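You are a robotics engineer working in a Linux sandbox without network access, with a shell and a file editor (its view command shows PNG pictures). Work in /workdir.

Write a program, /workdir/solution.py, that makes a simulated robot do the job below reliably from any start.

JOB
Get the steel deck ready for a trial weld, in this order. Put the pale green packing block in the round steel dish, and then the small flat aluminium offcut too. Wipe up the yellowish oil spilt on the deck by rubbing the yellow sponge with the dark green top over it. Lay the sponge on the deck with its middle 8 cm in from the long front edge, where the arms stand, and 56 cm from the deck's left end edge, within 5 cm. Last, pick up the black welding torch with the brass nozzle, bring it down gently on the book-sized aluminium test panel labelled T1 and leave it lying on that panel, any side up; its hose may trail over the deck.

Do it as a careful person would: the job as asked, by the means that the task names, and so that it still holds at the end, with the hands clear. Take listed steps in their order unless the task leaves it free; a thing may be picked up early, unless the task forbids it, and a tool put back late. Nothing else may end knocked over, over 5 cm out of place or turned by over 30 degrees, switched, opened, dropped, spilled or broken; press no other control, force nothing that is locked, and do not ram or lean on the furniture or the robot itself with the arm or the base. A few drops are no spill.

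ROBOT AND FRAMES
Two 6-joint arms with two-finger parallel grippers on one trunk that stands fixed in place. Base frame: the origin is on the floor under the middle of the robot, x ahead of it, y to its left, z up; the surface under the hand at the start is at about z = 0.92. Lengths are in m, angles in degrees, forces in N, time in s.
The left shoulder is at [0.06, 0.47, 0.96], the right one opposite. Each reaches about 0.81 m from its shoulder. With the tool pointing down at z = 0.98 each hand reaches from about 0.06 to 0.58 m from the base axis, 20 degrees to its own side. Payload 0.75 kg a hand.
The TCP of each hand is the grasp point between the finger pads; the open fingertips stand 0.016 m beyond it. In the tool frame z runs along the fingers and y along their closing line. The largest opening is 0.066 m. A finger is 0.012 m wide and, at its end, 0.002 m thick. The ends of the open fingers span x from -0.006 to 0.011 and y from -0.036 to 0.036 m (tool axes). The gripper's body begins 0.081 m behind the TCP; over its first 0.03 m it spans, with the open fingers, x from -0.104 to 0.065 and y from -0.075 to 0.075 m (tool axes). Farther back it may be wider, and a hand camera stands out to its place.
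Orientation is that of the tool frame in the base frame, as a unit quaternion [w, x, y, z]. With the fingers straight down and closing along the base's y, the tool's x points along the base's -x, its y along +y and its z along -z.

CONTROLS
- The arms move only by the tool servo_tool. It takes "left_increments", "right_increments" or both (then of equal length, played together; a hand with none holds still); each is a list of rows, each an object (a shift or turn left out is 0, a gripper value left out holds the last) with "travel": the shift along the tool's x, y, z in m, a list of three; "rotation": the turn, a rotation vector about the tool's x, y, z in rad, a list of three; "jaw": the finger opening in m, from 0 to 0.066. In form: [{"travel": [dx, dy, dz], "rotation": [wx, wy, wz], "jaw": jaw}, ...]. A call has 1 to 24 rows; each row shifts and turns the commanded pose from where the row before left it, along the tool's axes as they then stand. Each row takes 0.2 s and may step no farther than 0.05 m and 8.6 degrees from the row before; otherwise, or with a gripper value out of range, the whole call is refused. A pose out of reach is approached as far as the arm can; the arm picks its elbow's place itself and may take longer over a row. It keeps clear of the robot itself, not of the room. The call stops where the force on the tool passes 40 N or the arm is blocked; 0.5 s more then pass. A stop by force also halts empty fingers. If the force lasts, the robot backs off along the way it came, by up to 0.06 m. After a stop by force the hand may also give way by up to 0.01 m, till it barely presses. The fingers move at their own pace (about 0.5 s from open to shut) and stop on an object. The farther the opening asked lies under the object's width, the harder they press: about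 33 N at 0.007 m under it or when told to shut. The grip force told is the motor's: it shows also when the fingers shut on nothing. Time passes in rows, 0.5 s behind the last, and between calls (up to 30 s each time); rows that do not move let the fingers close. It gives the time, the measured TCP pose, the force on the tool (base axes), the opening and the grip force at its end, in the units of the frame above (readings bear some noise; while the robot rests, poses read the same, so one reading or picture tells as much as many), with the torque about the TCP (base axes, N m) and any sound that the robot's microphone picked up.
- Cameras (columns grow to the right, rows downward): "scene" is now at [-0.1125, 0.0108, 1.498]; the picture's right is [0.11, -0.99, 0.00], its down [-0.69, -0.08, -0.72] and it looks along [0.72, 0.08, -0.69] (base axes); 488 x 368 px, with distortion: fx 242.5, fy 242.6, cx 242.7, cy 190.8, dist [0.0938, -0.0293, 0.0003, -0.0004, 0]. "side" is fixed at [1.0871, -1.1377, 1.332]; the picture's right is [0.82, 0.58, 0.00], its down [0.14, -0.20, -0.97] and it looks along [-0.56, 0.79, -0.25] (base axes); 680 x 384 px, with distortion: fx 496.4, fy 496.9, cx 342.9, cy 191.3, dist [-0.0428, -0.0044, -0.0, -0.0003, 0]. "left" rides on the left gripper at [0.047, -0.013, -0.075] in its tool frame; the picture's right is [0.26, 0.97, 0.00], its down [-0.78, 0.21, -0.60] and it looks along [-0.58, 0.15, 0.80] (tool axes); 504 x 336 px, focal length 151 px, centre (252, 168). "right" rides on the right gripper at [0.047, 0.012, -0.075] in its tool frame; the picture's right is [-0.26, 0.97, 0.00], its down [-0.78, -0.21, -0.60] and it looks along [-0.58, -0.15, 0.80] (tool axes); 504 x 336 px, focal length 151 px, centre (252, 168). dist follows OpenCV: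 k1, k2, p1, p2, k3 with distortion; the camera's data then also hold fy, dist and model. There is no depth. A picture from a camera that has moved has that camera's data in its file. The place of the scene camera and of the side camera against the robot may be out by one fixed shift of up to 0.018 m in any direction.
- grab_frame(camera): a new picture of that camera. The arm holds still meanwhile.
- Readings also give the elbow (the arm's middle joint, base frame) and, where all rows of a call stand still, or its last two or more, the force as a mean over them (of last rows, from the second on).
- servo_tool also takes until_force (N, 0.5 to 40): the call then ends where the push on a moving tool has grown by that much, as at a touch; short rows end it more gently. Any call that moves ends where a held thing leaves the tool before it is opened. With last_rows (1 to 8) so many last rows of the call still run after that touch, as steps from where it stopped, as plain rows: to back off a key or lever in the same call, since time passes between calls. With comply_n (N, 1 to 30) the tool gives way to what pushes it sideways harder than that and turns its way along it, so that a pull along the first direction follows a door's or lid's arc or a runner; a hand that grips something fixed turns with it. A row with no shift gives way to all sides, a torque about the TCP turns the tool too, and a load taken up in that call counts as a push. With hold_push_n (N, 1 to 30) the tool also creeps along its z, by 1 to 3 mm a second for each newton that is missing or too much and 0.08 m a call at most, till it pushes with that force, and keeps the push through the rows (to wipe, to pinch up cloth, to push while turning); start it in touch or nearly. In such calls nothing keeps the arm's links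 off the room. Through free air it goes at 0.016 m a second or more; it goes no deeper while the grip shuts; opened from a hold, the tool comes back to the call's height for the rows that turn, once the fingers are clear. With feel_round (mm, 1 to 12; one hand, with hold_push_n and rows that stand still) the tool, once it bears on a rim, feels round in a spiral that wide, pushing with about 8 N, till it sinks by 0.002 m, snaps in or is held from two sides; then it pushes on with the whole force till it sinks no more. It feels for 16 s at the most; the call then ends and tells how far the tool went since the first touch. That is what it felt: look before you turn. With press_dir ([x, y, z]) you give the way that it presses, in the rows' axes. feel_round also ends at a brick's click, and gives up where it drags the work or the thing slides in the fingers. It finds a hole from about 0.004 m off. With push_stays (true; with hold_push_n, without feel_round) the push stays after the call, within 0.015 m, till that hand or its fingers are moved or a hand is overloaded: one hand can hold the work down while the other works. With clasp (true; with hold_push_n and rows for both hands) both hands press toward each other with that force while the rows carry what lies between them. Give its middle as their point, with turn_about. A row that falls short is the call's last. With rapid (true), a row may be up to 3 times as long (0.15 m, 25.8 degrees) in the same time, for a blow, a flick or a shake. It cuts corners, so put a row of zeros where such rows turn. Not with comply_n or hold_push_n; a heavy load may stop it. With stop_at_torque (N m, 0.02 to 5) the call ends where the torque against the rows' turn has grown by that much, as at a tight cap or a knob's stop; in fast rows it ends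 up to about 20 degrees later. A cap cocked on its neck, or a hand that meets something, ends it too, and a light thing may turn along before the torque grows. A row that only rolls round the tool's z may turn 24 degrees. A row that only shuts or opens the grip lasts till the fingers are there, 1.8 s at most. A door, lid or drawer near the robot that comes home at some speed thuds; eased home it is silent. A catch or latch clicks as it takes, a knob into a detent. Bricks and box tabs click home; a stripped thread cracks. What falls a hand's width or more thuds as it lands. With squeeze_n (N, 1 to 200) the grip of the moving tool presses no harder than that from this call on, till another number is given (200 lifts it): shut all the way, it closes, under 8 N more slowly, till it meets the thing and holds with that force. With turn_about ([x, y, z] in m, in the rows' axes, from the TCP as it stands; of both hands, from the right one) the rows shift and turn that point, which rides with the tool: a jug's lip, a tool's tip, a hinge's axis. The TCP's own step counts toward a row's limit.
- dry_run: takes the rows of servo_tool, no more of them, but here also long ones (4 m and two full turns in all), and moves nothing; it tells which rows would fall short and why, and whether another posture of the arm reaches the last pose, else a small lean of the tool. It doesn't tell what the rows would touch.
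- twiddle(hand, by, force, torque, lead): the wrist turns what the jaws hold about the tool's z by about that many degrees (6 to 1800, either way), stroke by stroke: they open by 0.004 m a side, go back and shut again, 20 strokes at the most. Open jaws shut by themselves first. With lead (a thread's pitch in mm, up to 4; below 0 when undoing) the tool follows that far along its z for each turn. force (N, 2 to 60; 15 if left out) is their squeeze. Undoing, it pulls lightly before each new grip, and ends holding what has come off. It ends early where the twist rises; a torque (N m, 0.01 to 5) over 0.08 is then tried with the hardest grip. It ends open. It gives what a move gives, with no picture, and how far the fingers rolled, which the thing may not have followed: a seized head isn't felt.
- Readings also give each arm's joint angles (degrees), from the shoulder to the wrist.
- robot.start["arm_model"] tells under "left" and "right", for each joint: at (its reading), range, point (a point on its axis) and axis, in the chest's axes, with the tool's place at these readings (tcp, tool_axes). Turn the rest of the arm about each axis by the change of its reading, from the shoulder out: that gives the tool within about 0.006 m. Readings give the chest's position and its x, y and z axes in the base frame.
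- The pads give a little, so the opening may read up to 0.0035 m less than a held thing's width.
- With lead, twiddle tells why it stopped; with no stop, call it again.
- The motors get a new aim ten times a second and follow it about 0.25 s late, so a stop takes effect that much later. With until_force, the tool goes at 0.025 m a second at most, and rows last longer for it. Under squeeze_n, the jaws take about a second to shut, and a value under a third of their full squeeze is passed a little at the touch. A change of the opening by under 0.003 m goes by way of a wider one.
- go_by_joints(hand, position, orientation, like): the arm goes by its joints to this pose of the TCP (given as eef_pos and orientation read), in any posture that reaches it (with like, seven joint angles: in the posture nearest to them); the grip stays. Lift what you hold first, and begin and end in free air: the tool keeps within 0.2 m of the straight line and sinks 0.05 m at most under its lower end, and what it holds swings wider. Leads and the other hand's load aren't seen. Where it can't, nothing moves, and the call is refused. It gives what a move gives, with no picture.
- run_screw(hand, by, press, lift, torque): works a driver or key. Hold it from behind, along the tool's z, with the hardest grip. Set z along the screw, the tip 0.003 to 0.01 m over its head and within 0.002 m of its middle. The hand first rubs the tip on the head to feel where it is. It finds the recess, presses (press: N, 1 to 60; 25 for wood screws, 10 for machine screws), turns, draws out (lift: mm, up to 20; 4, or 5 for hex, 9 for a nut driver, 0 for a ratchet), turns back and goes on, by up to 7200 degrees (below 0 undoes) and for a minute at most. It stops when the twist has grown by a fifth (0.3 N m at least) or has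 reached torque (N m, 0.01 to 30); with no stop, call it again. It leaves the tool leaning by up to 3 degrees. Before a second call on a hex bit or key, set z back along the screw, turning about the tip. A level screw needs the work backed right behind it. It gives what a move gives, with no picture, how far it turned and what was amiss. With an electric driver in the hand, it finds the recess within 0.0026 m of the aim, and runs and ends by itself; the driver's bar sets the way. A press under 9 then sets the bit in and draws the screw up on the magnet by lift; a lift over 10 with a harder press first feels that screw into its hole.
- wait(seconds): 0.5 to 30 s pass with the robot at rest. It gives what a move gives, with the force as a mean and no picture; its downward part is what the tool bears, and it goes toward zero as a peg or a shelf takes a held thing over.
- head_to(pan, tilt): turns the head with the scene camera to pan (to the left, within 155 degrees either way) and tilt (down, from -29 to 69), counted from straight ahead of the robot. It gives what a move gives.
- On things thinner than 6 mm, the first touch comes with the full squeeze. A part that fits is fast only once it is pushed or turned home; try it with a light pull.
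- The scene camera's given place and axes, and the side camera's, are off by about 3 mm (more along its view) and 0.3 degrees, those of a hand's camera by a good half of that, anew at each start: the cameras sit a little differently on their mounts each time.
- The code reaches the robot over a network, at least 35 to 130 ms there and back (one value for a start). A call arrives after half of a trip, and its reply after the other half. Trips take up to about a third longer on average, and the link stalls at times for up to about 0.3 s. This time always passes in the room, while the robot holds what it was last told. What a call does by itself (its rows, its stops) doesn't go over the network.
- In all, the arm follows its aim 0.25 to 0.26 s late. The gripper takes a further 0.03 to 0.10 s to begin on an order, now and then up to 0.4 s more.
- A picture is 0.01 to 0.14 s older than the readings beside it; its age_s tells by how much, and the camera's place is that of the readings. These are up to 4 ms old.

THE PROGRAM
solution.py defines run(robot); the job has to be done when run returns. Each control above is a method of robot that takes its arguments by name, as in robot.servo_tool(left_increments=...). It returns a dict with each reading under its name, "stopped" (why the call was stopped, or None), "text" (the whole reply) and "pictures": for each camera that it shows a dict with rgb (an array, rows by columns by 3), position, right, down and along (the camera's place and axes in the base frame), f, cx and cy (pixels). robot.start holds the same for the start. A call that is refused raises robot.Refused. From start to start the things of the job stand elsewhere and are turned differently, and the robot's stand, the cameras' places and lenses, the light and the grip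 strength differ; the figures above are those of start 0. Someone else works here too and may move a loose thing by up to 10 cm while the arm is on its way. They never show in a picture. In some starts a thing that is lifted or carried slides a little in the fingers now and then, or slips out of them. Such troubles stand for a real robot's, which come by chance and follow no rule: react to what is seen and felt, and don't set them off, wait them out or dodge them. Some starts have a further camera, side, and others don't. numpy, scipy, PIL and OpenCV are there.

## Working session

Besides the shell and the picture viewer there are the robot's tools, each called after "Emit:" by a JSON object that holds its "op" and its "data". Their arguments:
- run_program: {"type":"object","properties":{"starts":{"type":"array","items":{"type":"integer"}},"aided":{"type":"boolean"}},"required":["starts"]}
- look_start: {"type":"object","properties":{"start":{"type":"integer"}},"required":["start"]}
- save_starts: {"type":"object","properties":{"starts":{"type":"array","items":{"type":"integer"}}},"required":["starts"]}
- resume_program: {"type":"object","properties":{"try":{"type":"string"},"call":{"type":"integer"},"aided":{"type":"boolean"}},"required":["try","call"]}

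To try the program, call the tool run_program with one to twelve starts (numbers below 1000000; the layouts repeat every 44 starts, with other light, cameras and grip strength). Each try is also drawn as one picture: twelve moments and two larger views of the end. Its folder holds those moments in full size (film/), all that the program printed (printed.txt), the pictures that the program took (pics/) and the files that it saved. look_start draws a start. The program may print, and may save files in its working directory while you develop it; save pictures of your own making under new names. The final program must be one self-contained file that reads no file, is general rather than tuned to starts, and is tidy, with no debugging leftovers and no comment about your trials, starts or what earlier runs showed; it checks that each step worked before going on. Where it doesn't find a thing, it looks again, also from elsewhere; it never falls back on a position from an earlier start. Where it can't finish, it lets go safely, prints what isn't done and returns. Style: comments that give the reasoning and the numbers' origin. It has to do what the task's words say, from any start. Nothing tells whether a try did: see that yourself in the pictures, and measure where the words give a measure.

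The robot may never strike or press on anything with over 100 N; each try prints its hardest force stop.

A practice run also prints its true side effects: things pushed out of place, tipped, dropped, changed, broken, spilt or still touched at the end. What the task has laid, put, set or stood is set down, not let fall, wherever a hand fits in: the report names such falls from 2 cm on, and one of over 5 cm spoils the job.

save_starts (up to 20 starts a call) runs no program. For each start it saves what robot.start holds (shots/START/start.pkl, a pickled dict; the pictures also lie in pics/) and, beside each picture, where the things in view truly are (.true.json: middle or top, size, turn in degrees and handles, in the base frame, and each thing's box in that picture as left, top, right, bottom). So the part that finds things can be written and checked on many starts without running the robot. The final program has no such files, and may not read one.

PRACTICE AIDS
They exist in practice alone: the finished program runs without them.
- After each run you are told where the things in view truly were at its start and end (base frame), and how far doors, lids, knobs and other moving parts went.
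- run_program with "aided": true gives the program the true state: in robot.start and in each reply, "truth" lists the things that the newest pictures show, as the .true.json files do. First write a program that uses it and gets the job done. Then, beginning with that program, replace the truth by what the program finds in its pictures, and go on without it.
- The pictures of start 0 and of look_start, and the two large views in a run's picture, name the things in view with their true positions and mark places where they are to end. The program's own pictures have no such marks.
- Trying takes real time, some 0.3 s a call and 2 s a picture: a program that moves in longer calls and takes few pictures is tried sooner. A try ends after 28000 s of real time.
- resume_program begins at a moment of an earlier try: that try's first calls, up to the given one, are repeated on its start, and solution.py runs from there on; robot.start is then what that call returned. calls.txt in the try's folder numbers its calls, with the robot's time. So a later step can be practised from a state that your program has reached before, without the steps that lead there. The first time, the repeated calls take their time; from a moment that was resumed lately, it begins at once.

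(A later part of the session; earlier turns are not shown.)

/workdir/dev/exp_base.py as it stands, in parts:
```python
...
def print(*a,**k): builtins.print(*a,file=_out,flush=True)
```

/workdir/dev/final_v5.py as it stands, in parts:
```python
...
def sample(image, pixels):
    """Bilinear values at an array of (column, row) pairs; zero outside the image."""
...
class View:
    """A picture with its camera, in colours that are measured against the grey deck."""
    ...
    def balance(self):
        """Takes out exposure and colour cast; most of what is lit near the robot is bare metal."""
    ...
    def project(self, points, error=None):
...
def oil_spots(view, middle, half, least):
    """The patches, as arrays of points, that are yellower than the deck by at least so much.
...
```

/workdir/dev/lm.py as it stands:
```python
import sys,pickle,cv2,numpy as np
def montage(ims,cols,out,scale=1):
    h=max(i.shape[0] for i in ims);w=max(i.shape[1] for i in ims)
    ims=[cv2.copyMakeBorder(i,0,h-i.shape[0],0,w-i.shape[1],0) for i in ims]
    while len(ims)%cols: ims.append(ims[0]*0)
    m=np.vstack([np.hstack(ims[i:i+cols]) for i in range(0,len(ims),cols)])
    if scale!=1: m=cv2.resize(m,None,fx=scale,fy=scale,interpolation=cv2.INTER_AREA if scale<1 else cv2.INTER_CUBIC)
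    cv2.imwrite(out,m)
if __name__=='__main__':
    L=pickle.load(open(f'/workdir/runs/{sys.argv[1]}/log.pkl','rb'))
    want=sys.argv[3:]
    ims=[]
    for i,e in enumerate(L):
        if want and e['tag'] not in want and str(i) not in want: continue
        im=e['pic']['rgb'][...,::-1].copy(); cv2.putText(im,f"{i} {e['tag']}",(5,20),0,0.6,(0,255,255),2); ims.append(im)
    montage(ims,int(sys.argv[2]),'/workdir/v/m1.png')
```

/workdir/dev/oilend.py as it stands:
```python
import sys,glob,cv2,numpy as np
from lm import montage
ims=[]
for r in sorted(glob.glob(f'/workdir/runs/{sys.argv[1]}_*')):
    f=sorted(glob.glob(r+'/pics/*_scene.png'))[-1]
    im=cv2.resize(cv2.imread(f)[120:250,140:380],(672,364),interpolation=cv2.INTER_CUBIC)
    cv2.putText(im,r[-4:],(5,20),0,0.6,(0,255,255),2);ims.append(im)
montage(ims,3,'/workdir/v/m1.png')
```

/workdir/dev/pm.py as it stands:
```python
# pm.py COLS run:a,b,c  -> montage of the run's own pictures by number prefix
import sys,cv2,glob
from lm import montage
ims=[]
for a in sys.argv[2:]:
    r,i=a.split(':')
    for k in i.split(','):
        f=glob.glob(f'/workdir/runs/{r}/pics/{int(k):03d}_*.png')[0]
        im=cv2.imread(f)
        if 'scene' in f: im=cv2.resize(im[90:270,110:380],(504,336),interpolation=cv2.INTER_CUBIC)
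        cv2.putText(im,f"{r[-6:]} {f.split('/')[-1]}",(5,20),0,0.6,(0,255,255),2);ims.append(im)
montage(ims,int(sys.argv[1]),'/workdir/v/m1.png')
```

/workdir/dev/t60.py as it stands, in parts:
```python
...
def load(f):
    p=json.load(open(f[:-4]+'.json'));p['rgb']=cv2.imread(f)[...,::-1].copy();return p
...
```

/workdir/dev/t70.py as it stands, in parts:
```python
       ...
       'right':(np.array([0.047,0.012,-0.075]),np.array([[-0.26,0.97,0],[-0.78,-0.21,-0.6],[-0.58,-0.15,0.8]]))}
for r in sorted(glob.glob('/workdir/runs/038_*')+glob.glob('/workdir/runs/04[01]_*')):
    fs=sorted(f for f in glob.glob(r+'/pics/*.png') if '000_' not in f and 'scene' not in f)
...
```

Emit:
{"op": "run_program", "data": {"starts": [2464,2469,2474,2477,2484,2490,2493,2500,2502,2504]}}

```text
start 2464: the program ran to its end; ended at 547 s after 378 calls; force stops 0; side effects: none; picture: runs/044_start2464/film.png
truly, at the start (base frame, m): packing block middle [0.378, -0.175, 0.95], turned -104.0 degrees; steel parts dish middle [0.343, 0.229, 0.941], turned 168.0 degrees; aluminium offcut middle [0.351, -0.282, 0.945], turned -104.0 degrees; sponge middle [0.558, 0.105, 0.936]; steel deck top [0.57, -0.15, 0.92], turned -90.0 degrees; welding torch middle [0.641, -0.292, 0.938], turned -90.0 degrees; aluminium test panel middle [0.383, -0.238, 0.931], turned -104.0 degrees; gas nozzle middle [0.54, -0.202, 0.93], turned -90.0 degrees; pliers middle [0.342, 0.449, 0.928], turned -90.0 degrees
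truly, at the end (base frame, m): packing block middle [0.351, 0.237, 0.942], turned -38.0 degrees; steel parts dish middle [0.343, 0.229, 0.941], turned 168.0 degrees; aluminium offcut middle [0.322, 0.204, 0.937], turned -41.0 degrees; sponge middle [0.3, 0.038, 0.936]; steel deck top [0.57, -0.15, 0.92], turned -90.0 degrees; welding torch middle [0.38, -0.271, 0.955], turned -136.0 degrees; aluminium test panel middle [0.374, -0.236, 0.931], turned -106.0 degrees; pliers middle [0.342, 0.449, 0.928], turned -90.0 degrees; torch trigger middle [0.387, -0.294, 0.957], slid to -0.0 (shut 0.0, open 0.005); torch hose middle [0.451, -0.612, 0.94]; gas nozzle middle [0.377, -0.136, 0.954], turned -137.0 degrees
truly, parts that move: torch trigger slides from 0 (shut) to 5 (open) mm: -0 at the start, -0 to -0 on the way, -0 at the end; spray bottle trigger turns from 0 (shut) to 20 (open) degrees: -0 at the start, -0 to -0 on the way, -0 at the end
Trying again: the block has moved
All done.

start 2469: the program ran to its end; ended at 444 s after 305 calls; force stops 0; side effects: none; picture: runs/044_start2469/film.png
truly, at the start (base frame, m): packing block middle [0.36, -0.225, 0.95], turned -90.0 degrees; steel parts dish middle [0.291, 0.18, 0.941], turned 113.0 degrees; aluminium offcut middle [0.36, -0.335, 0.945], turned -90.0 degrees; sponge middle [0.516, 0.221, 0.936]; steel deck top [0.57, -0.2, 0.92], turned -90.0 degrees; welding torch middle [0.641, -0.342, 0.938], turned -90.0 degrees; aluminium test panel middle [0.38, -0.285, 0.931], turned -90.0 degrees; gas nozzle middle [0.54, -0.252, 0.93], turned -90.0 degrees; pliers middle [0.342, 0.399, 0.928], turned -90.0 degrees; torch trigger middle [0.662, -0.353, 0.939], slid to -0.0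 (shut 0.0, open 0.005)
truly, at the end (base frame, m): packing block middle [0.276, 0.167, 0.942], turned -63.0 degrees; steel parts dish middle [0.291, 0.18, 0.941], turned 113.0 degrees; aluminium offcut middle [0.313, 0.19, 0.937], turned -62.0 degrees; sponge middle [0.29, -0.026, 0.936]; steel deck top [0.57, -0.2, 0.92], turned -90.0 degrees; welding torch middle [0.368, -0.346, 0.951], turned -95.0 degrees; aluminium test panel middle [0.382, -0.283, 0.931], turned -90.0 degrees; pliers middle [0.342, 0.399, 0.928], turned -90.0 degrees; torch trigger middle [0.388, -0.359, 0.954], slid to -0.0 (shut 0.0, open 0.005); gas nozzle middle [0.279, -0.244, 0.947], turned -97.0 degrees; torch hose middle [0.604, -0.634, 0.938]
truly, parts that move: torch trigger slides from 0 (shut) to 5 (open) mm: -0 at the start, -0 to -0 on the way, -0 at the end; spray bottle trigger turns from 0 (shut) to 20 (open) degrees: -0 at the start, -0 to -0 on the way, -0 at the end
All done.

start 2474: the program ran to its end; ended at 444 s after 312 calls; force stops 0; side effects: none; picture: runs/044_start2474/film.png
truly, at the start (base frame, m): packing block middle [0.369, -0.35, 0.95], turned -120.0 degrees; steel parts dish middle [0.309, 0.139, 0.941], turned 78.0 degrees; aluminium offcut middle [0.314, -0.445, 0.945], turned -120.0 degrees; sponge middle [0.517, 0.07, 0.936]; steel deck top [0.57, -0.25, 0.92], turned -90.0 degrees; welding torch middle [0.641, -0.392, 0.938], turned -90.0 degrees; aluminium test panel middle [0.356, -0.412, 0.931], turned -120.0 degrees; pliers middle [0.342, 0.349, 0.928], turned -90.0 degrees; gas nozzle middle [0.54, -0.302, 0.93], turned -90.0 degrees; torch trigger middle [0.662, -0.403, 0.939], slid to -0.0 (shut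 0.0, open 0.005); scouring pad middle [0.66, 0.24, 0.925], turned -78.0 degrees
truly, at the end (base frame, m): packing block middle [0.3, 0.129, 0.942], turned -60.0 degrees; steel parts dish middle [0.309, 0.139, 0.941], turned 78.0 degrees; aluminium offcut middle [0.341, 0.15, 0.937], turned -58.0 degrees; sponge middle [0.284, -0.039, 0.936]; steel deck top [0.57, -0.25, 0.92], turned -90.0 degrees; welding torch middle [0.329, -0.451, 0.955], turned -142.0 degrees; aluminium test panel middle [0.357, -0.413, 0.931], turned -120.0 degrees; torch trigger middle [0.334, -0.474, 0.956], slid to -0.0 (shut 0.0, open 0.005); pliers middle [0.342, 0.349, 0.928], turned -90.0 degrees; gas nozzle middle [0.341, -0.316, 0.953], turned -143.0 degrees; torch hose middle [0.422, -0.747, 0.939]
truly, parts that move: torch trigger slides from 0 (shut) to 5 (open) mm: -0 at the start, -0 to -0 on the way, -0 at the end; spray bottle trigger turns from 0 (shut) to 20 (open) degrees: -0 at the start, -0 to -0 on the way, -0 at the end
All done.

start 2477: the program ran to its end; ended at 511 s after 366 calls; force stops 0; side effects: none; picture: runs/044_start2477/film.png
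truly, at the start (base frame, m): packing block middle [0.339, -0.162, 0.95], turned -78.0 degrees; steel parts dish middle [0.377, 0.296, 0.941], turned 171.0 degrees; aluminium offcut middle [0.362, -0.269, 0.945], turned -78.0 degrees; sponge middle [0.594, 0.185, 0.936]; steel deck top [0.62, -0.1, 0.92], turned -90.0 degrees; welding torch middle [0.691, -0.242, 0.938], turned -90.0 degrees; aluminium test panel middle [0.371, -0.216, 0.931], turned -78.0 degrees; gas nozzle middle [0.591, -0.151, 0.93], turned -90.0 degrees
truly, at the end (base frame, m): packing block middle [0.387, 0.313, 0.942], turned -20.0 degrees; steel parts dish middle [0.377, 0.296, 0.941], turned 171.0 degrees; aluminium offcut middle [0.366, 0.271, 0.937], turned -21.0 degrees; sponge middle [0.348, 0.103, 0.936]; steel deck top [0.62, -0.1, 0.92], turned -90.0 degrees; welding torch middle [0.371, -0.288, 0.951], turned -82.0 degrees; aluminium test panel middle [0.371, -0.216, 0.931], turned -78.0 degrees; pliers middle [0.392, 0.499, 0.928], turned -90.0 degrees; torch trigger middle [0.394, -0.296, 0.954], slid to -0.0 (shut 0.0, open 0.005); gas nozzle middle [0.262, -0.208, 0.946], turned -81.0 degrees
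truly, parts that move: torch trigger slides from 0 (shut) to 5 (open) mm: -0 at the start, -0 to -0 on the way, -0 at the end; spray bottle trigger turns from 0 (shut) to 20 (open) degrees: -0 at the start, -0 to -0 on the way, -0 at the end
Trying again: the left hand lost its grip
Trying again: the right hand lost its grip
All done.

start 2484: the program ran to its end; ended at 422 s after 302 calls; force stops 0; side effects: none; picture: runs/044_start2484/film.png
truly, at the start (base frame, m): packing block middle [0.362, -0.256, 0.95], turned -113.0 degrees; steel parts dish middle [0.297, 0.115, 0.941], turned -121.0 degrees; aluminium offcut middle [0.319, -0.357, 0.945], turned -113.0 degrees; sponge middle [0.504, 0.077, 0.936]; steel deck top [0.57, -0.25, 0.92], turned -90.0 degrees; welding torch middle [0.641, -0.392, 0.938], turned -90.0 degrees; aluminium test panel middle [0.357, -0.319, 0.931], turned -113.0 degrees; pliers middle [0.342, 0.349, 0.928], turned -90.0 degrees; gas nozzle middle [0.541, -0.301, 0.93], turned -90.0 degrees; scouring pad middle [0.66, 0.24, 0.925], turned -78.0 degrees; torch trigger middle [0.663, -0.402, 0.939], slid to -0.0 (shut 0.0, open 0.005)
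truly, at the end (base frame, m): packing block middle [0.317, 0.095, 0.942], turned -134.0 degrees; steel parts dish middle [0.303, 0.115, 0.941], turned -131.0 degrees; aluminium offcut middle [0.288, 0.127, 0.937], turned -135.0 degrees; sponge middle [0.305, -0.083, 0.936]; steel deck top [0.57, -0.25, 0.92], turned -90.0 degrees; welding torch middle [0.323, -0.372, 0.955], turned -139.0 degrees; aluminium test panel middle [0.358, -0.32, 0.931], turned -112.0 degrees; torch trigger middle [0.329, -0.395, 0.956], slid to -0.0 (shut 0.0, open 0.005); pliers middle [0.342, 0.349, 0.928], turned -90.0 degrees; gas nozzle middle [0.329, -0.236, 0.954], turned -140.0 degrees; torch hose middle [0.412, -0.72, 0.939]
truly, parts that move: torch trigger slides from 0 (shut) to 5 (open) mm: -0 at the start, -0 to -0 on the way, -0 at the end; spray bottle trigger turns from 0 (shut) to 20 (open) degrees: -0 at the start, -0 to -0 on the way, -0 at the end
Trying again: a finger has caught the sponge's edge
All done.

start 2490: the program ran to its end; ended at 520 s after 428 calls; force stops 0; side effects: none; picture: runs/044_start2490/film.png
truly, at the start (base frame, m): packing block middle [0.328, -0.164, 0.95], turned -103.0 degrees; steel parts dish middle [0.296, 0.255, 0.941], turned -177.0 degrees; aluminium offcut middle [0.305, -0.272, 0.945], turned -103.0 degrees; sponge middle [0.433, 0.166, 0.936]; steel deck top [0.57, -0.15, 0.92], turned -90.0 degrees; welding torch middle [0.641, -0.292, 0.938], turned -90.0 degrees; aluminium test panel middle [0.335, -0.227, 0.931], turned -103.0 degrees; gas nozzle middle [0.541, -0.201, 0.93], turned -90.0 degrees; pliers middle [0.342, 0.449, 0.928], turned -90.0 degrees; torch trigger middle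 [0.663, -0.302, 0.939], slid to -0.0 (shut 0.0, open 0.005)
truly, at the end (base frame, m): packing block middle [0.301, 0.272, 0.942], turned -39.0 degrees; steel parts dish middle [0.296, 0.255, 0.941], turned -177.0 degrees; aluminium offcut middle [0.283, 0.234, 0.937], turned -39.0 degrees; sponge middle [0.302, 0.042, 0.936]; steel deck top [0.57, -0.15, 0.92], turned -90.0 degrees; welding torch middle [0.322, -0.285, 0.955], turned -125.0 degrees; aluminium test panel middle [0.337, -0.222, 0.931], turned -103.0 degrees; pliers middle [0.342, 0.449, 0.928], turned -90.0 degrees; torch trigger middle [0.334, -0.306, 0.956], slid to -0.0 (shut 0.0, open 0.005); torch hose middle [0.448, -0.621, 0.94]; gas nozzle middle [0.294, -0.152, 0.953], turned -124.0 degrees
truly, parts that move: torch trigger slides from 0 (shut) to 5 (open) mm: -0 at the start, -0 to -0 on the way, -0 at the end; spray bottle trigger turns from 0 (shut) to 20 (open) degrees: -0 at the start, -0 to -0 on the way, -0 at the end
All done.

start 2493: the program ran to its end; ended at 474 s after 343 calls; force stops 0; side effects: none; picture: runs/044_start2493/film.png
truly, at the start (base frame, m): packing block middle [0.283, -0.243, 0.95], turned -60.0 degrees; steel parts dish middle [0.335, 0.161, 0.941], turned -94.0 degrees; aluminium offcut middle [0.339, -0.338, 0.945], turned -60.0 degrees; sponge middle [0.561, 0.074, 0.936]; steel deck top [0.57, -0.25, 0.92], turned -90.0 degrees; welding torch middle [0.641, -0.392, 0.938], turned -90.0 degrees; aluminium test panel middle [0.331, -0.285, 0.931], turned -60.0 degrees; gas nozzle middle [0.541, -0.301, 0.93], turned -90.0 degrees; pliers middle [0.342, 0.349, 0.928], turned -90.0 degrees
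truly, at the end (base frame, m): packing block middle [0.359, 0.213, 0.942], turned -42.0 degrees; steel parts dish middle [0.351, 0.199, 0.941], turned -93.0 degrees; aluminium offcut middle [0.331, 0.177, 0.937], turned 137.0 degrees; sponge middle [0.285, -0.068, 0.936]; steel deck top [0.57, -0.25, 0.92], turned -90.0 degrees; welding torch middle [0.334, -0.353, 0.952], turned -71.0 degrees; aluminium test panel middle [0.331, -0.285, 0.931], turned -60.0 degrees; torch trigger middle [0.358, -0.357, 0.954], slid to -0.0 (shut 0.0, open 0.005); pliers middle [0.342, 0.349, 0.928], turned -90.0 degrees; gas nozzle middle [0.211, -0.296, 0.948], turned -74.0 degrees
truly, parts that move: torch trigger slides from 0 (shut) to 5 (open) mm: -0 at the start, -0 to -0 on the way, -0 at the end; spray bottle trigger turns from 0 (shut) to 20 (open) degrees: -0 at the start, -0 to -0 on the way, -0 at the end
Trying again: the right hand lost its grip
All done.

start 2500: the program ran to its end; ended at 336 s after 251 calls; force stops 0; side effects: none; picture: runs/044_start2500/film.png
truly, at the start (base frame, m): packing block middle [0.296, -0.421, 0.95], turned -89.0 degrees; steel parts dish middle [0.335, 0.069, 0.941], turned 5.0 degrees; aluminium offcut middle [0.298, -0.531, 0.945], turned -89.0 degrees; sponge middle [0.473, 0.133, 0.936]; steel deck top [0.57, -0.3, 0.92], turned -90.0 degrees; welding torch middle [0.641, -0.442, 0.938], turned -90.0 degrees; aluminium test panel middle [0.317, -0.481, 0.931], turned -89.0 degrees; pliers middle [0.342, 0.299, 0.928], turned -90.0 degrees; gas nozzle middle [0.541, -0.351, 0.93], turned -90.0 degrees
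truly, at the end (base frame, m): packing block middle [0.35, 0.055, 0.942], turned -121.0 degrees; steel parts dish middle [0.335, 0.068, 0.941], turned 3.0 degrees; aluminium offcut middle [0.302, 0.075, 0.937], turned 60.0 degrees; sponge middle [0.297, -0.125, 0.936]; steel deck top [0.57, -0.3, 0.92], turned -90.0 degrees; welding torch middle [0.325, -0.552, 0.955], turned -110.0 degrees; aluminium test panel middle [0.328, -0.48, 0.931], turned -90.0 degrees; gas nozzle middle [0.263, -0.431, 0.953], turned -111.0 degrees; torch trigger middle [0.342, -0.57, 0.956], slid to -0.0 (shut 0.0, open 0.005); pliers middle [0.342, 0.299, 0.928], turned -90.0 degrees
truly, parts that move: torch trigger slides from 0 (shut) to 5 (open) mm: -0 at the start, -0 to -0 on the way, -0 at the end; spray bottle trigger turns from 0 (shut) to 20 (open) degrees: -0 at the start, -0 to -0 on the way, -0 at the end
All done.

start 2502: the program ran to its end; ended at 459 s after 356 calls; force stops 1, the hardest at 40 N; side effects: none; picture: runs/044_start2502/film.png
truly, at the start (base frame, m): packing block middle [0.389, -0.282, 0.95], turned 177.0 degrees; steel parts dish middle [0.312, 0.265, 0.941], turned 84.0 degrees; aluminium offcut middle [0.279, -0.275, 0.945], turned 177.0 degrees; sponge middle [0.579, 0.183, 0.936]; steel deck top [0.57, -0.15, 0.92], turned -90.0 degrees; welding torch middle [0.641, -0.292, 0.938], turned -90.0 degrees; aluminium test panel middle [0.328, -0.298, 0.931], turned 177.0 degrees; gas nozzle middle [0.54, -0.202, 0.93], turned -90.0 degrees; pliers middle [0.342, 0.449, 0.928], turned -90.0 degrees
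truly, at the end (base frame, m): packing block middle [0.302, 0.255, 0.942], turned -40.0 degrees; steel parts dish middle [0.312, 0.265, 0.941], turned 84.0 degrees; aluminium offcut middle [0.341, 0.285, 0.937], turned -37.0 degrees; sponge middle [0.291, 0.045, 0.936]; steel deck top [0.57, -0.15, 0.92], turned -90.0 degrees; welding torch middle [0.338, -0.333, 0.954], turned -64.0 degrees; aluminium test panel middle [0.329, -0.297, 0.931], turned 177.0 degrees; pliers middle [0.342, 0.449, 0.928], turned -90.0 degrees; torch trigger middle [0.362, -0.333, 0.956], slid to -0.0 (shut 0.0, open 0.005); gas nozzle middle [0.208, -0.293, 0.953], turned -67.0 degrees
truly, parts that move: torch trigger slides from 0 (shut) to 5 (open) mm: -0 at the start, -0 to -0 on the way, -0 at the end; spray bottle trigger turns from 0 (shut) to 20 (open) degrees: -0 at the start, -0 to -0 on the way, -0 at the end
All done.

start 2504: the program ran to its end; ended at 339 s after 248 calls; force stops 0; side effects: none; picture: runs/044_start2504/film.png
truly, at the start (base frame, m): packing block middle [0.387, -0.332, 0.95], turned 91.0 degrees; steel parts dish middle [0.308, 0.104, 0.941], turned 9.0 degrees; aluminium offcut middle [0.385, -0.222, 0.945], turned 91.0 degrees; sponge middle [0.534, 0.1, 0.936]; steel deck top [0.57, -0.25, 0.92], turned -90.0 degrees; welding torch middle [0.641, -0.392, 0.938], turned -90.0 degrees; aluminium test panel middle [0.366, -0.272, 0.931], turned 91.0 degrees; gas nozzle middle [0.54, -0.302, 0.93], turned -90.0 degrees; pliers middle [0.342, 0.349, 0.928], turned -90.0 degrees
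truly, at the end (base frame, m): packing block middle [0.317, 0.097, 0.942], turned 62.0 degrees; steel parts dish middle [0.307, 0.104, 0.941], turned 9.0 degrees; aluminium offcut middle [0.275, 0.113, 0.937], turned 59.0 degrees; sponge middle [0.291, -0.075, 0.936]; steel deck top [0.57, -0.25, 0.92], turned -90.0 degrees; welding torch middle [0.366, -0.324, 0.954], turned -112.0 degrees; aluminium test panel middle [0.375, -0.277, 0.931], turned 89.0 degrees; torch trigger middle [0.382, -0.342, 0.956], slid to -0.0 (shut 0.0, open 0.005); pliers middle [0.342, 0.349, 0.928], turned -90.0 degrees; gas nozzle middle [0.309, -0.201, 0.953], turned -113.0 degrees; torch hose middle [0.523, -0.679, 0.94]
truly, parts that move: torch trigger slides from 0 (shut) to 5 (open) mm: -0 at the start, -0 to -0 on the way, -0 at the end; spray bottle trigger turns from 0 (shut) to 20 (open) degrees: -0 at the start, -0 to -0 on the way, -0 at the end
All done.
```

```bash
cd /workdir/dev; python3 oilend.py 041; cp ../v/m1.png ../v/end041.png; python3 oilend.py 044; cp ../v/m1.png ../v/end044.png; ls ../runs/044_start2493/pics | grep png | tr '\n' ' '; n=$(ls ../runs/044_start2493/pics | grep png | grep -v '^000' | cut -c1-3 | sed 's/^0*//' | head -30 | tail -24 | paste -sd,); python3 pm.py 5 044_start2493:$n; python3 - <<'EOF'
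import cv2
im=cv2.imread('/workdir/v/m1.png');cv2.imwrite('/workdir/v/m1.png',cv2.resize(im,None,fx=0.75,fy=0.75,interpolation=cv2.INTER_AREA))
for n in('041','044'):
    im=cv2.imread(f'/workdir/v/end{n}.png');cv2.imwrite(f'/workdir/v/end{n}.png',cv2.resize(im,None,fx=0.75,fy=0.75,interpolation=cv2.INTER_AREA))
EOF
```

```text
000_left.png 000_right.png 000_scene.png 000_side.png 007_scene.png 009_scene.png 013_right.png 016_right.png 038_scene.png 042_right.png 044_right.png 078_scene.png 082_left.png 086_left.png 107_left.png 109_left.png 122_left.png 127_scene.png 130_right.png 134_right.png 138_right.png 169_scene.png 172_left.png 177_left.png 190_left.png 206_left.png 211_scene.png 214_left.png 219_left.png 266_scene.png 295_scene.png 297_scene.png 300_right.png 305_right.png 336_scene.png 339_right.png 341_right.png 382_scene.png 
```

View /workdir/v/end044.png

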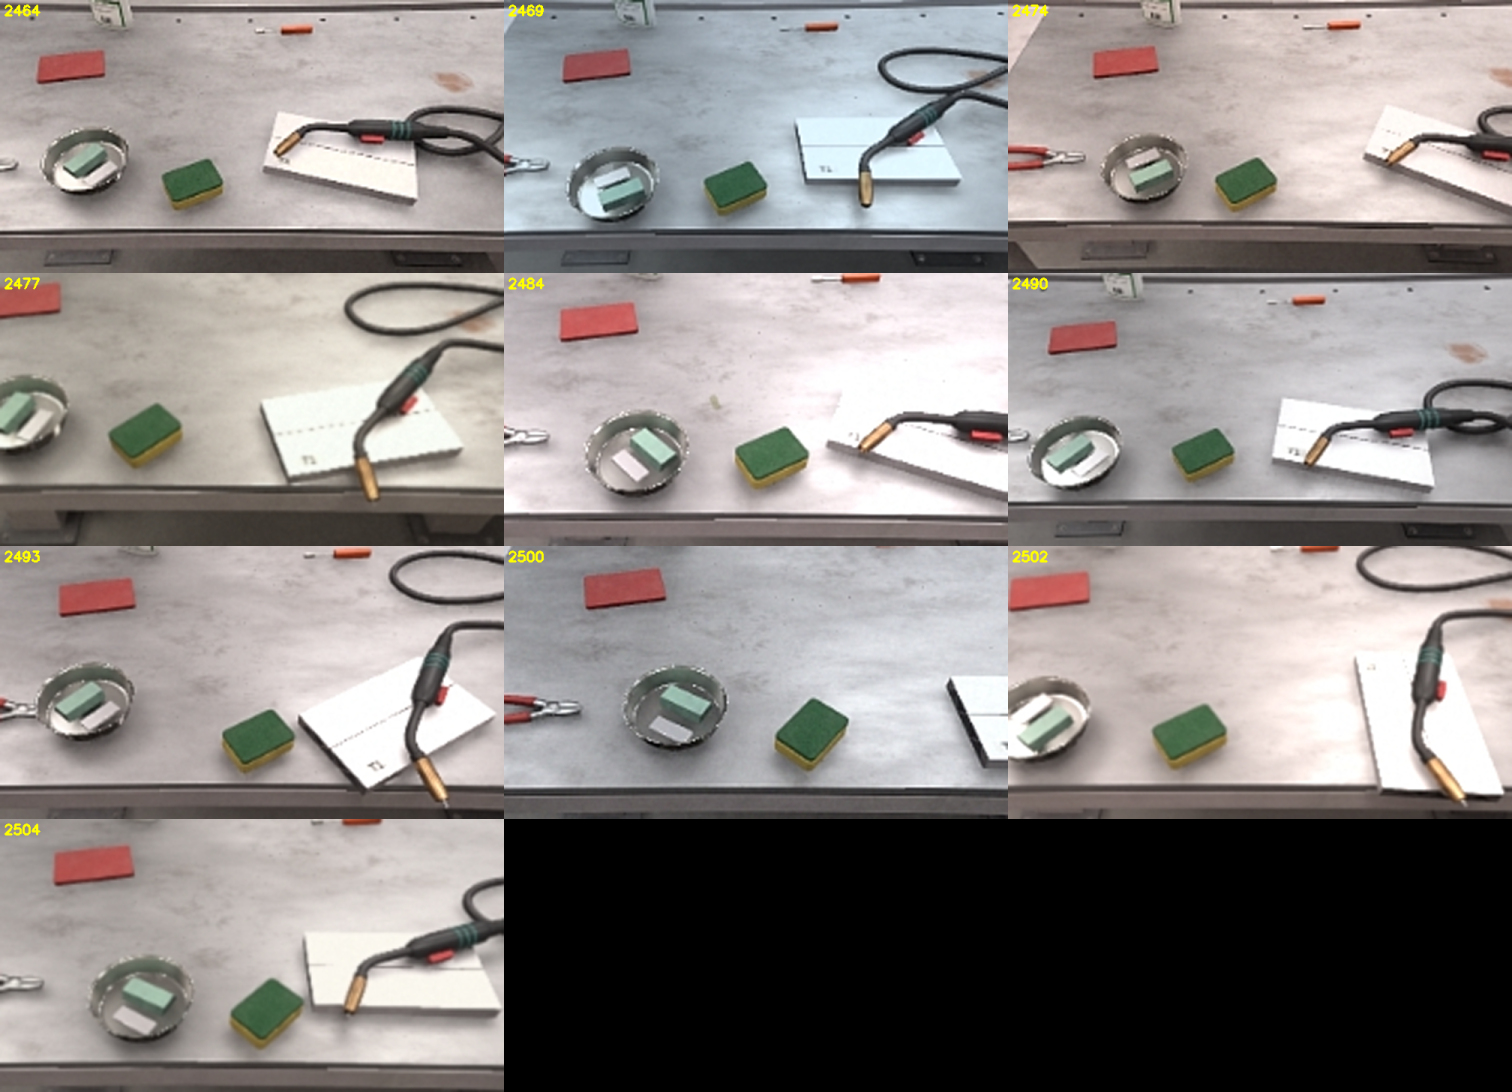

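View /workdir/v/end041.png

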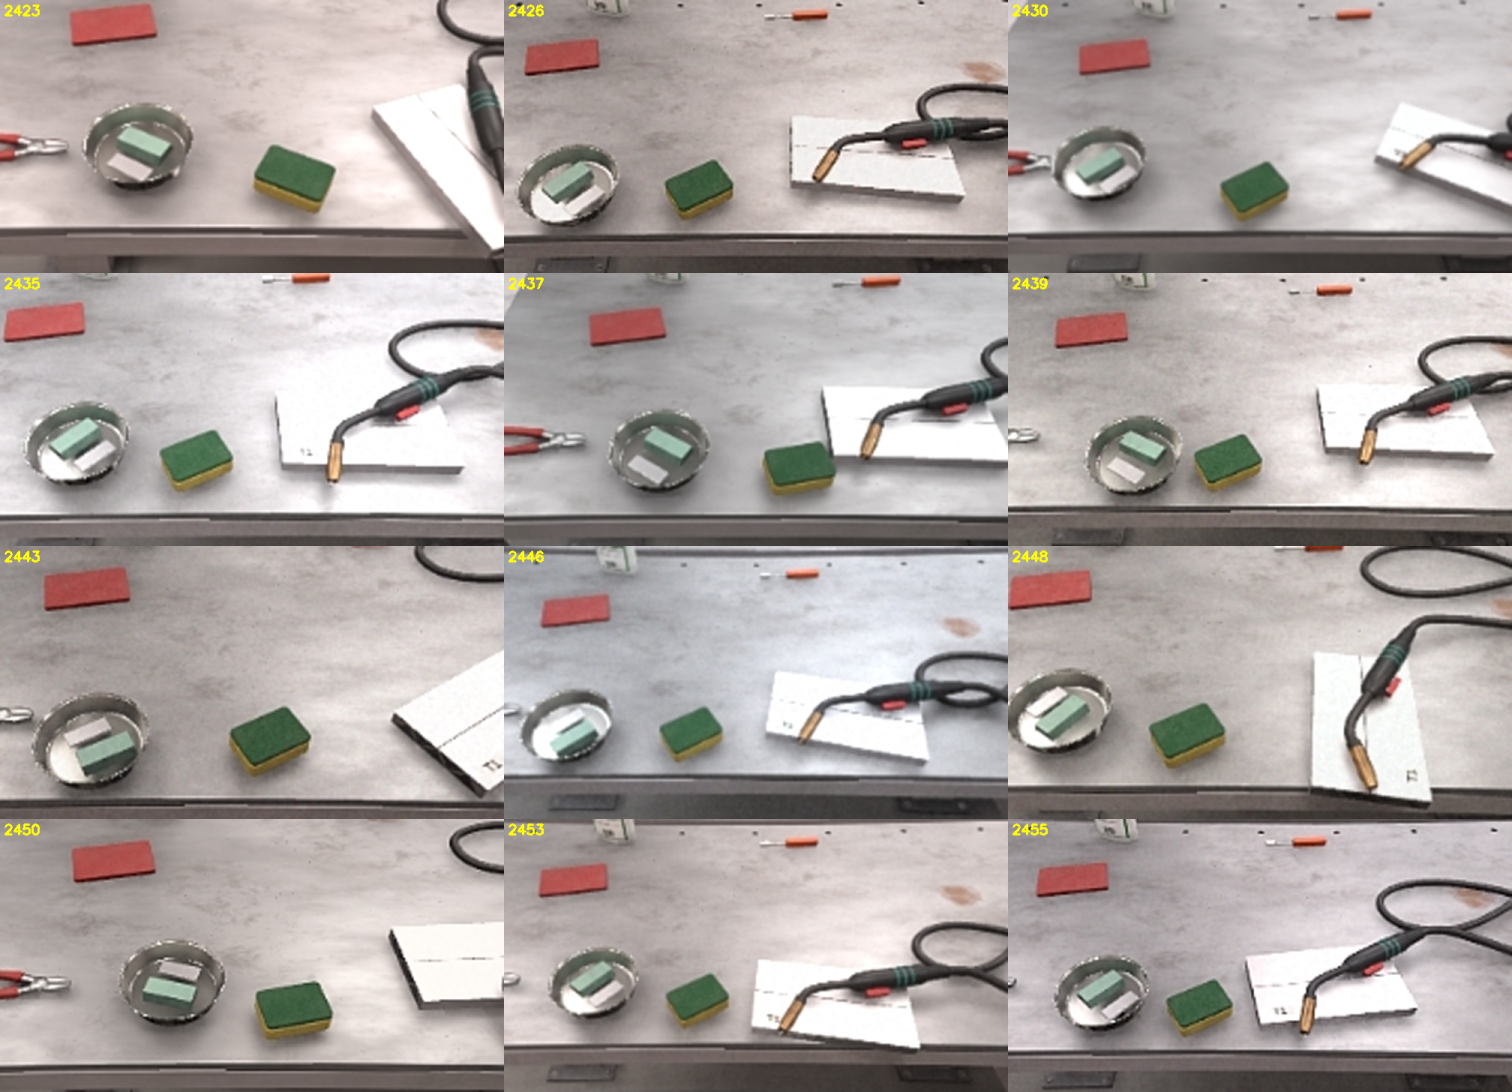

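View /workdir/v/m1.png

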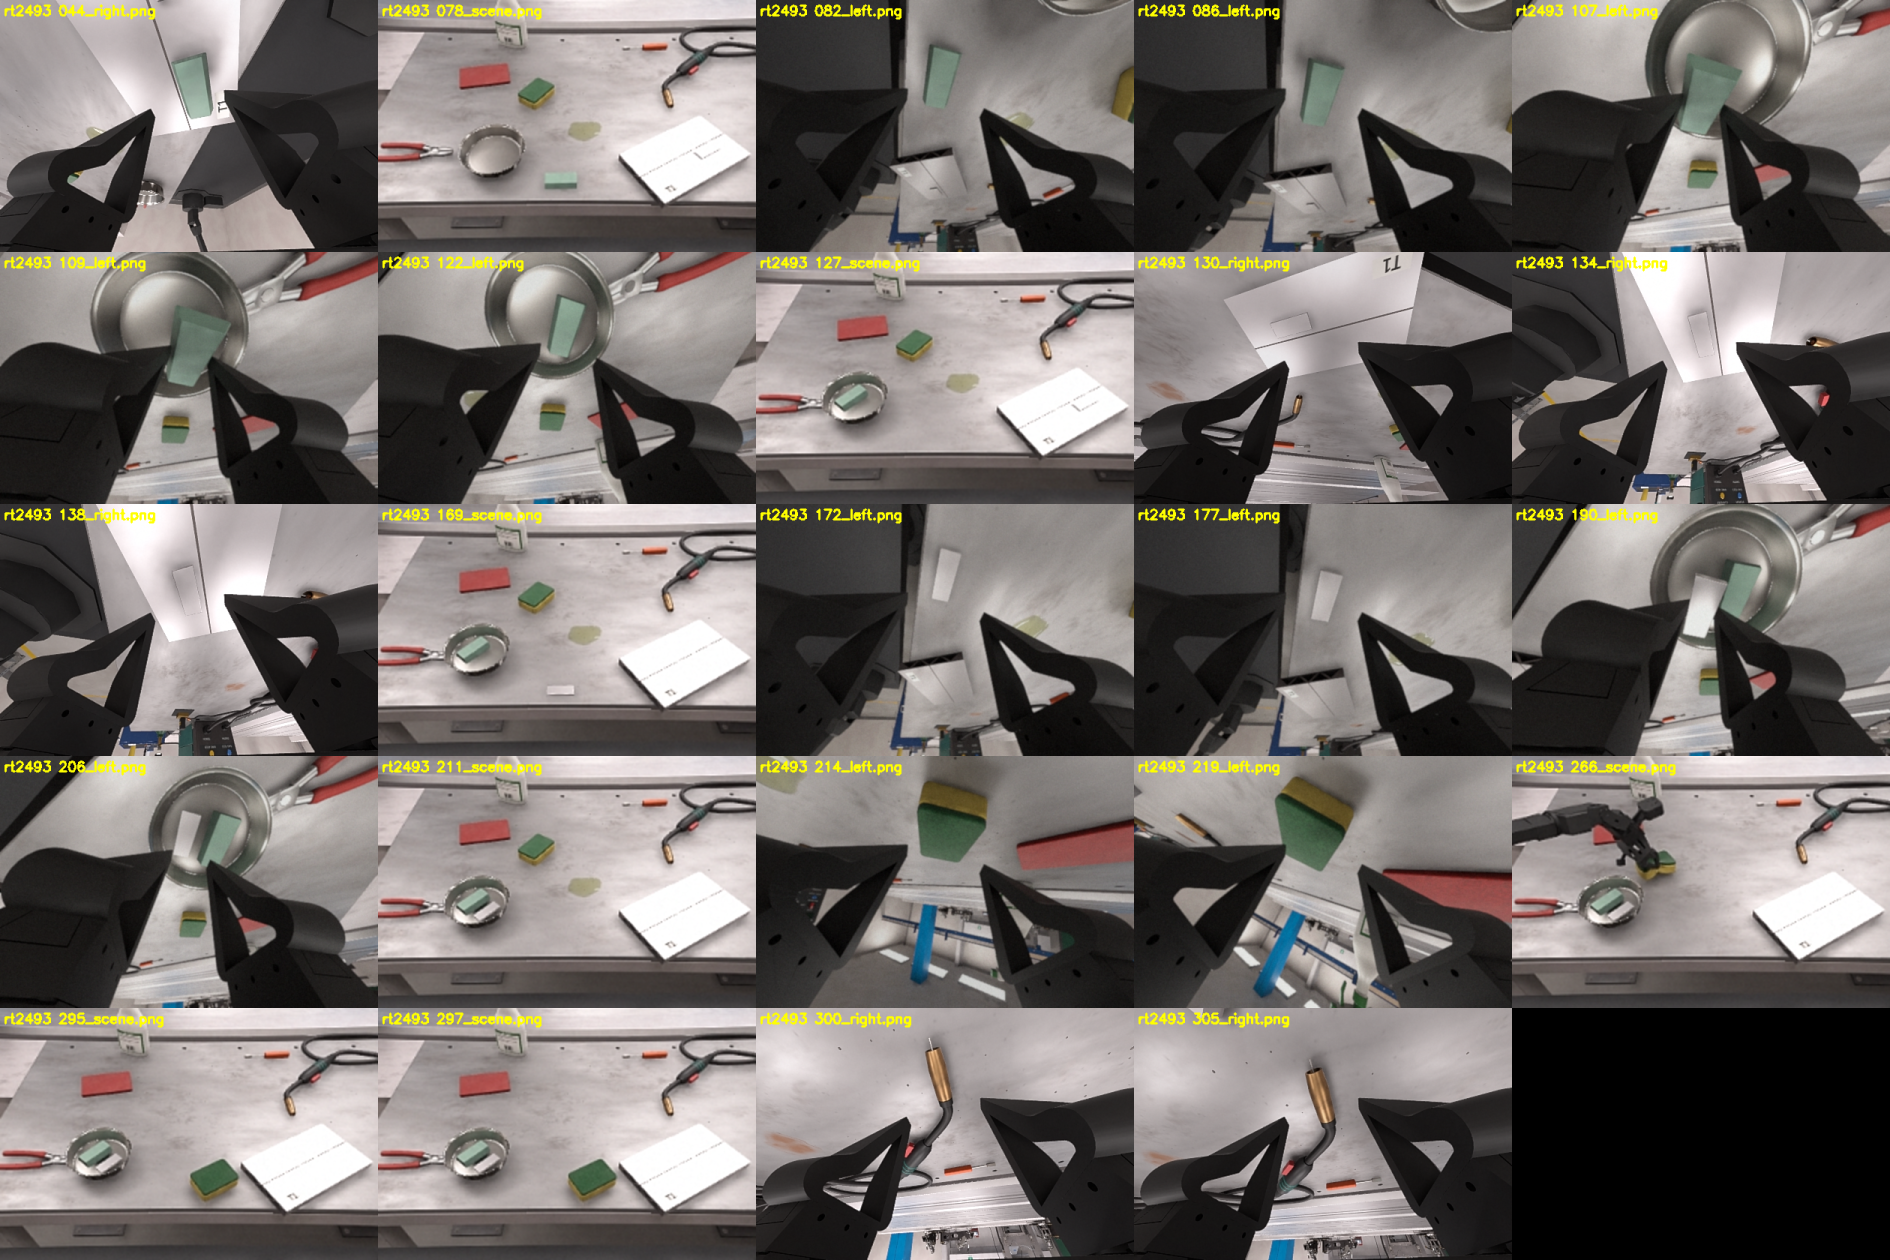

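```bash
cd /workdir/dev; ls ../runs/044_start2484/pics | grep scene.png | tr '\n' ' '; cat > t71.py <<'EOF'
import sys,glob,cv2,json,numpy as np
import importlib.util
from lm import montage
sp=importlib.util.spec_from_file_location('S','/workdir/dev/final_v5.py');S=importlib.util.module_from_spec(sp);sp.loader.exec_module(S)
def V(f):
    j=json.load(open(f[:-3]+'json'));j['rgb']=cv2.imread(f)[...,::-1];return S.View(j).balance()
fs=sorted(glob.glob('/workdir/runs/044_start2484/pics/*_scene.png'))[2:]
sp0=[s for s in S.oil_spots(V(fs[0]),(0.5,0),(0.25,0.6),0.06) if len(s)>100][0];mid=sp0.mean(0);print(len(sp0),mid,sp0.min(0),sp0.max(0))
ims=[]
for f in fs:
    v=V(f);c=v.project(mid).astype(int)
    tr=S.oil_spots(v,mid,(0.12,0.12),0.04)
    print(f[-13:],[(len(s),s.mean(0)[:2].round(3).tolist(),round(np.linalg.norm(sp0-s.mean(0),axis=1).min(),3)) for s in tr],'glare',S.sample(v.glare.astype(np.float32),v.project(sp0)).mean().round(2))
    im=cv2.resize(cv2.imread(f)[c[1]-30:c[1]+30,c[0]-45:c[0]+45],(450,300),interpolation=cv2.INTER_NEAREST);cv2.putText(im,f[-13:],(5,20),0,0.6,(0,255,255),2);ims.append(im)
montage(ims,4,'/workdir/v/m1.png')
EOF
python3 t71.py; sed -i "s#glob.glob('/workdir/runs/038_\*')+glob.glob('/workdir/runs/04\[01\]_\*')#glob.glob('/workdir/runs/044_*')#" t70.py; python3 t70.py; grep -v servo ../runs/044_start2484/calls.txt | tail -32 | tr '\n' ';'
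```

```text
000_scene.png 007_scene.png 009_scene.png 066_scene.png 111_scene.png 157_scene.png 183_scene.png 238_scene.png 263_scene.png 265_scene.png 302_scene.png 339_scene.png 568 [ 0.43824472 -0.0538257   0.92      ] [ 0.4   -0.099  0.92 ] [ 0.472 -0.012  0.92 ]
009_scene.png [(635, [0.439, -0.054], np.float64(0.001))] glare 0.0
066_scene.png [(636, [0.439, -0.054], np.float64(0.001))] glare 0.0
111_scene.png [(630, [0.438, -0.054], np.float64(0.001)), (6, [0.363, 0.065], np.float64(0.097))] glare 0.0
157_scene.png [(635, [0.438, -0.053], np.float64(0.001))] glare 0.0
183_scene.png [(773, [0.438, -0.054], np.float64(0.001))] glare 0.0
238_scene.png [(59, [0.445, 0.009], np.float64(0.022))] glare 0.02
263_scene.png [(61, [0.446, 0.01], np.float64(0.023)), (7, [0.372, 0.065], np.float64(0.092))] glare 0.03
265_scene.png [(60, [0.445, 0.009], np.float64(0.022)), (9, [0.367, 0.065], np.float64(0.095))] glare 0.02
302_scene.png [(59, [0.445, 0.009], np.float64(0.022))] glare 0.01
339_scene.png [(60, [0.445, 0.009], np.float64(0.022)), (7, [0.372, 0.065], np.float64(0.092))] glare 0.04
2464 096_l tcpz 0.997 pitch 8 shift [ 0.4  3.5 -1.6] dip 2.3 yaw 0.6 low -3.1 ov 0.97
2469 077_l tcpz 1.002 pitch 3 shift [ 0.   0.6 -0.6] dip -0.9 yaw 0.7 low -1.1 ov 0.98
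2474 076_l tcpz 1.002 pitch 8 shift [ 3.6 -1.8 -4.8] dip 2.3 yaw -1.5 low -6.3 ov 0.98
2477 106_l tcpz 0.998 pitch 8 shift [ 3.5 -1.2 -1.9] dip 1.1 yaw -0.4 low -2.6 ov 0.98
2484 042_r tcpz 0.997 pitch 34 shift [ -4.  -0. -11.] dip -18.6 yaw -2.2 low -22.6 ov 0.97
2490 075_l tcpz 0.999 pitch 8 shift [ 3.1  1.  -2.9] dip -0.2 yaw -1.4 low -3.1 ov 0.97
2493 107_l tcpz 0.998 pitch 3 shift [-4.1 -0.2 -8.9] dip 16.2 yaw -0.7 low -19.0 ov 0.97
2493 109_l tcpz 0.997 pitch 3 shift [-4.3 -0.3 -8.1] dip 16.6 yaw -0.8 low -18.5 ov 0.98
2500 038_r tcpz 1.000 pitch 29 shift [-0.9 -1.1 -3.2] dip 1.1 yaw -1.8 low -3.8 ov 0.94
2502 072_l tcpz 0.999 pitch 8 shift [ 1.7  1.  -6. ] dip 3.3 yaw -1.3 low -8.1 ov 0.97
2504 034_r tcpz 0.997 pitch 34 shift [-0.7 -1.1 -0.8] dip -1.4 yaw -0.0 low -1.7 ov 0.98
91 130.8 s head_to;92 130.8 s grab_frame;95 141.2 s grab_frame;99 153.4 s grab_frame;112 177.8 s grab_frame;127 191.6 s grab_frame;130 199.1 s go_by_joints;131 200.1 s head_to;132 200.2 s grab_frame;135 209.8 s grab_frame;139 215.8 s grab_frame;154 234.9 s go_by_joints;155 236.0 s head_to;156 236.0 s grab_frame;159 245.8 s grab_frame;163 251.8 s grab_frame;206 307.1 s grab_frame;228 335.0 s go_by_joints;229 336.1 s head_to;230 336.1 s grab_frame;231 340.5 s head_to;232 340.5 s grab_frame;235 347.6 s grab_frame;239 350.5 s grab_frame;265 378.2 s go_by_joints;266 379.3 s head_to;267 379.3 s grab_frame;270 386.0 s grab_frame;273 387.9 s grab_frame;300 420.9 s go_by_joints;301 421.9 s head_to;302 421.9 s grab_frame;
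```

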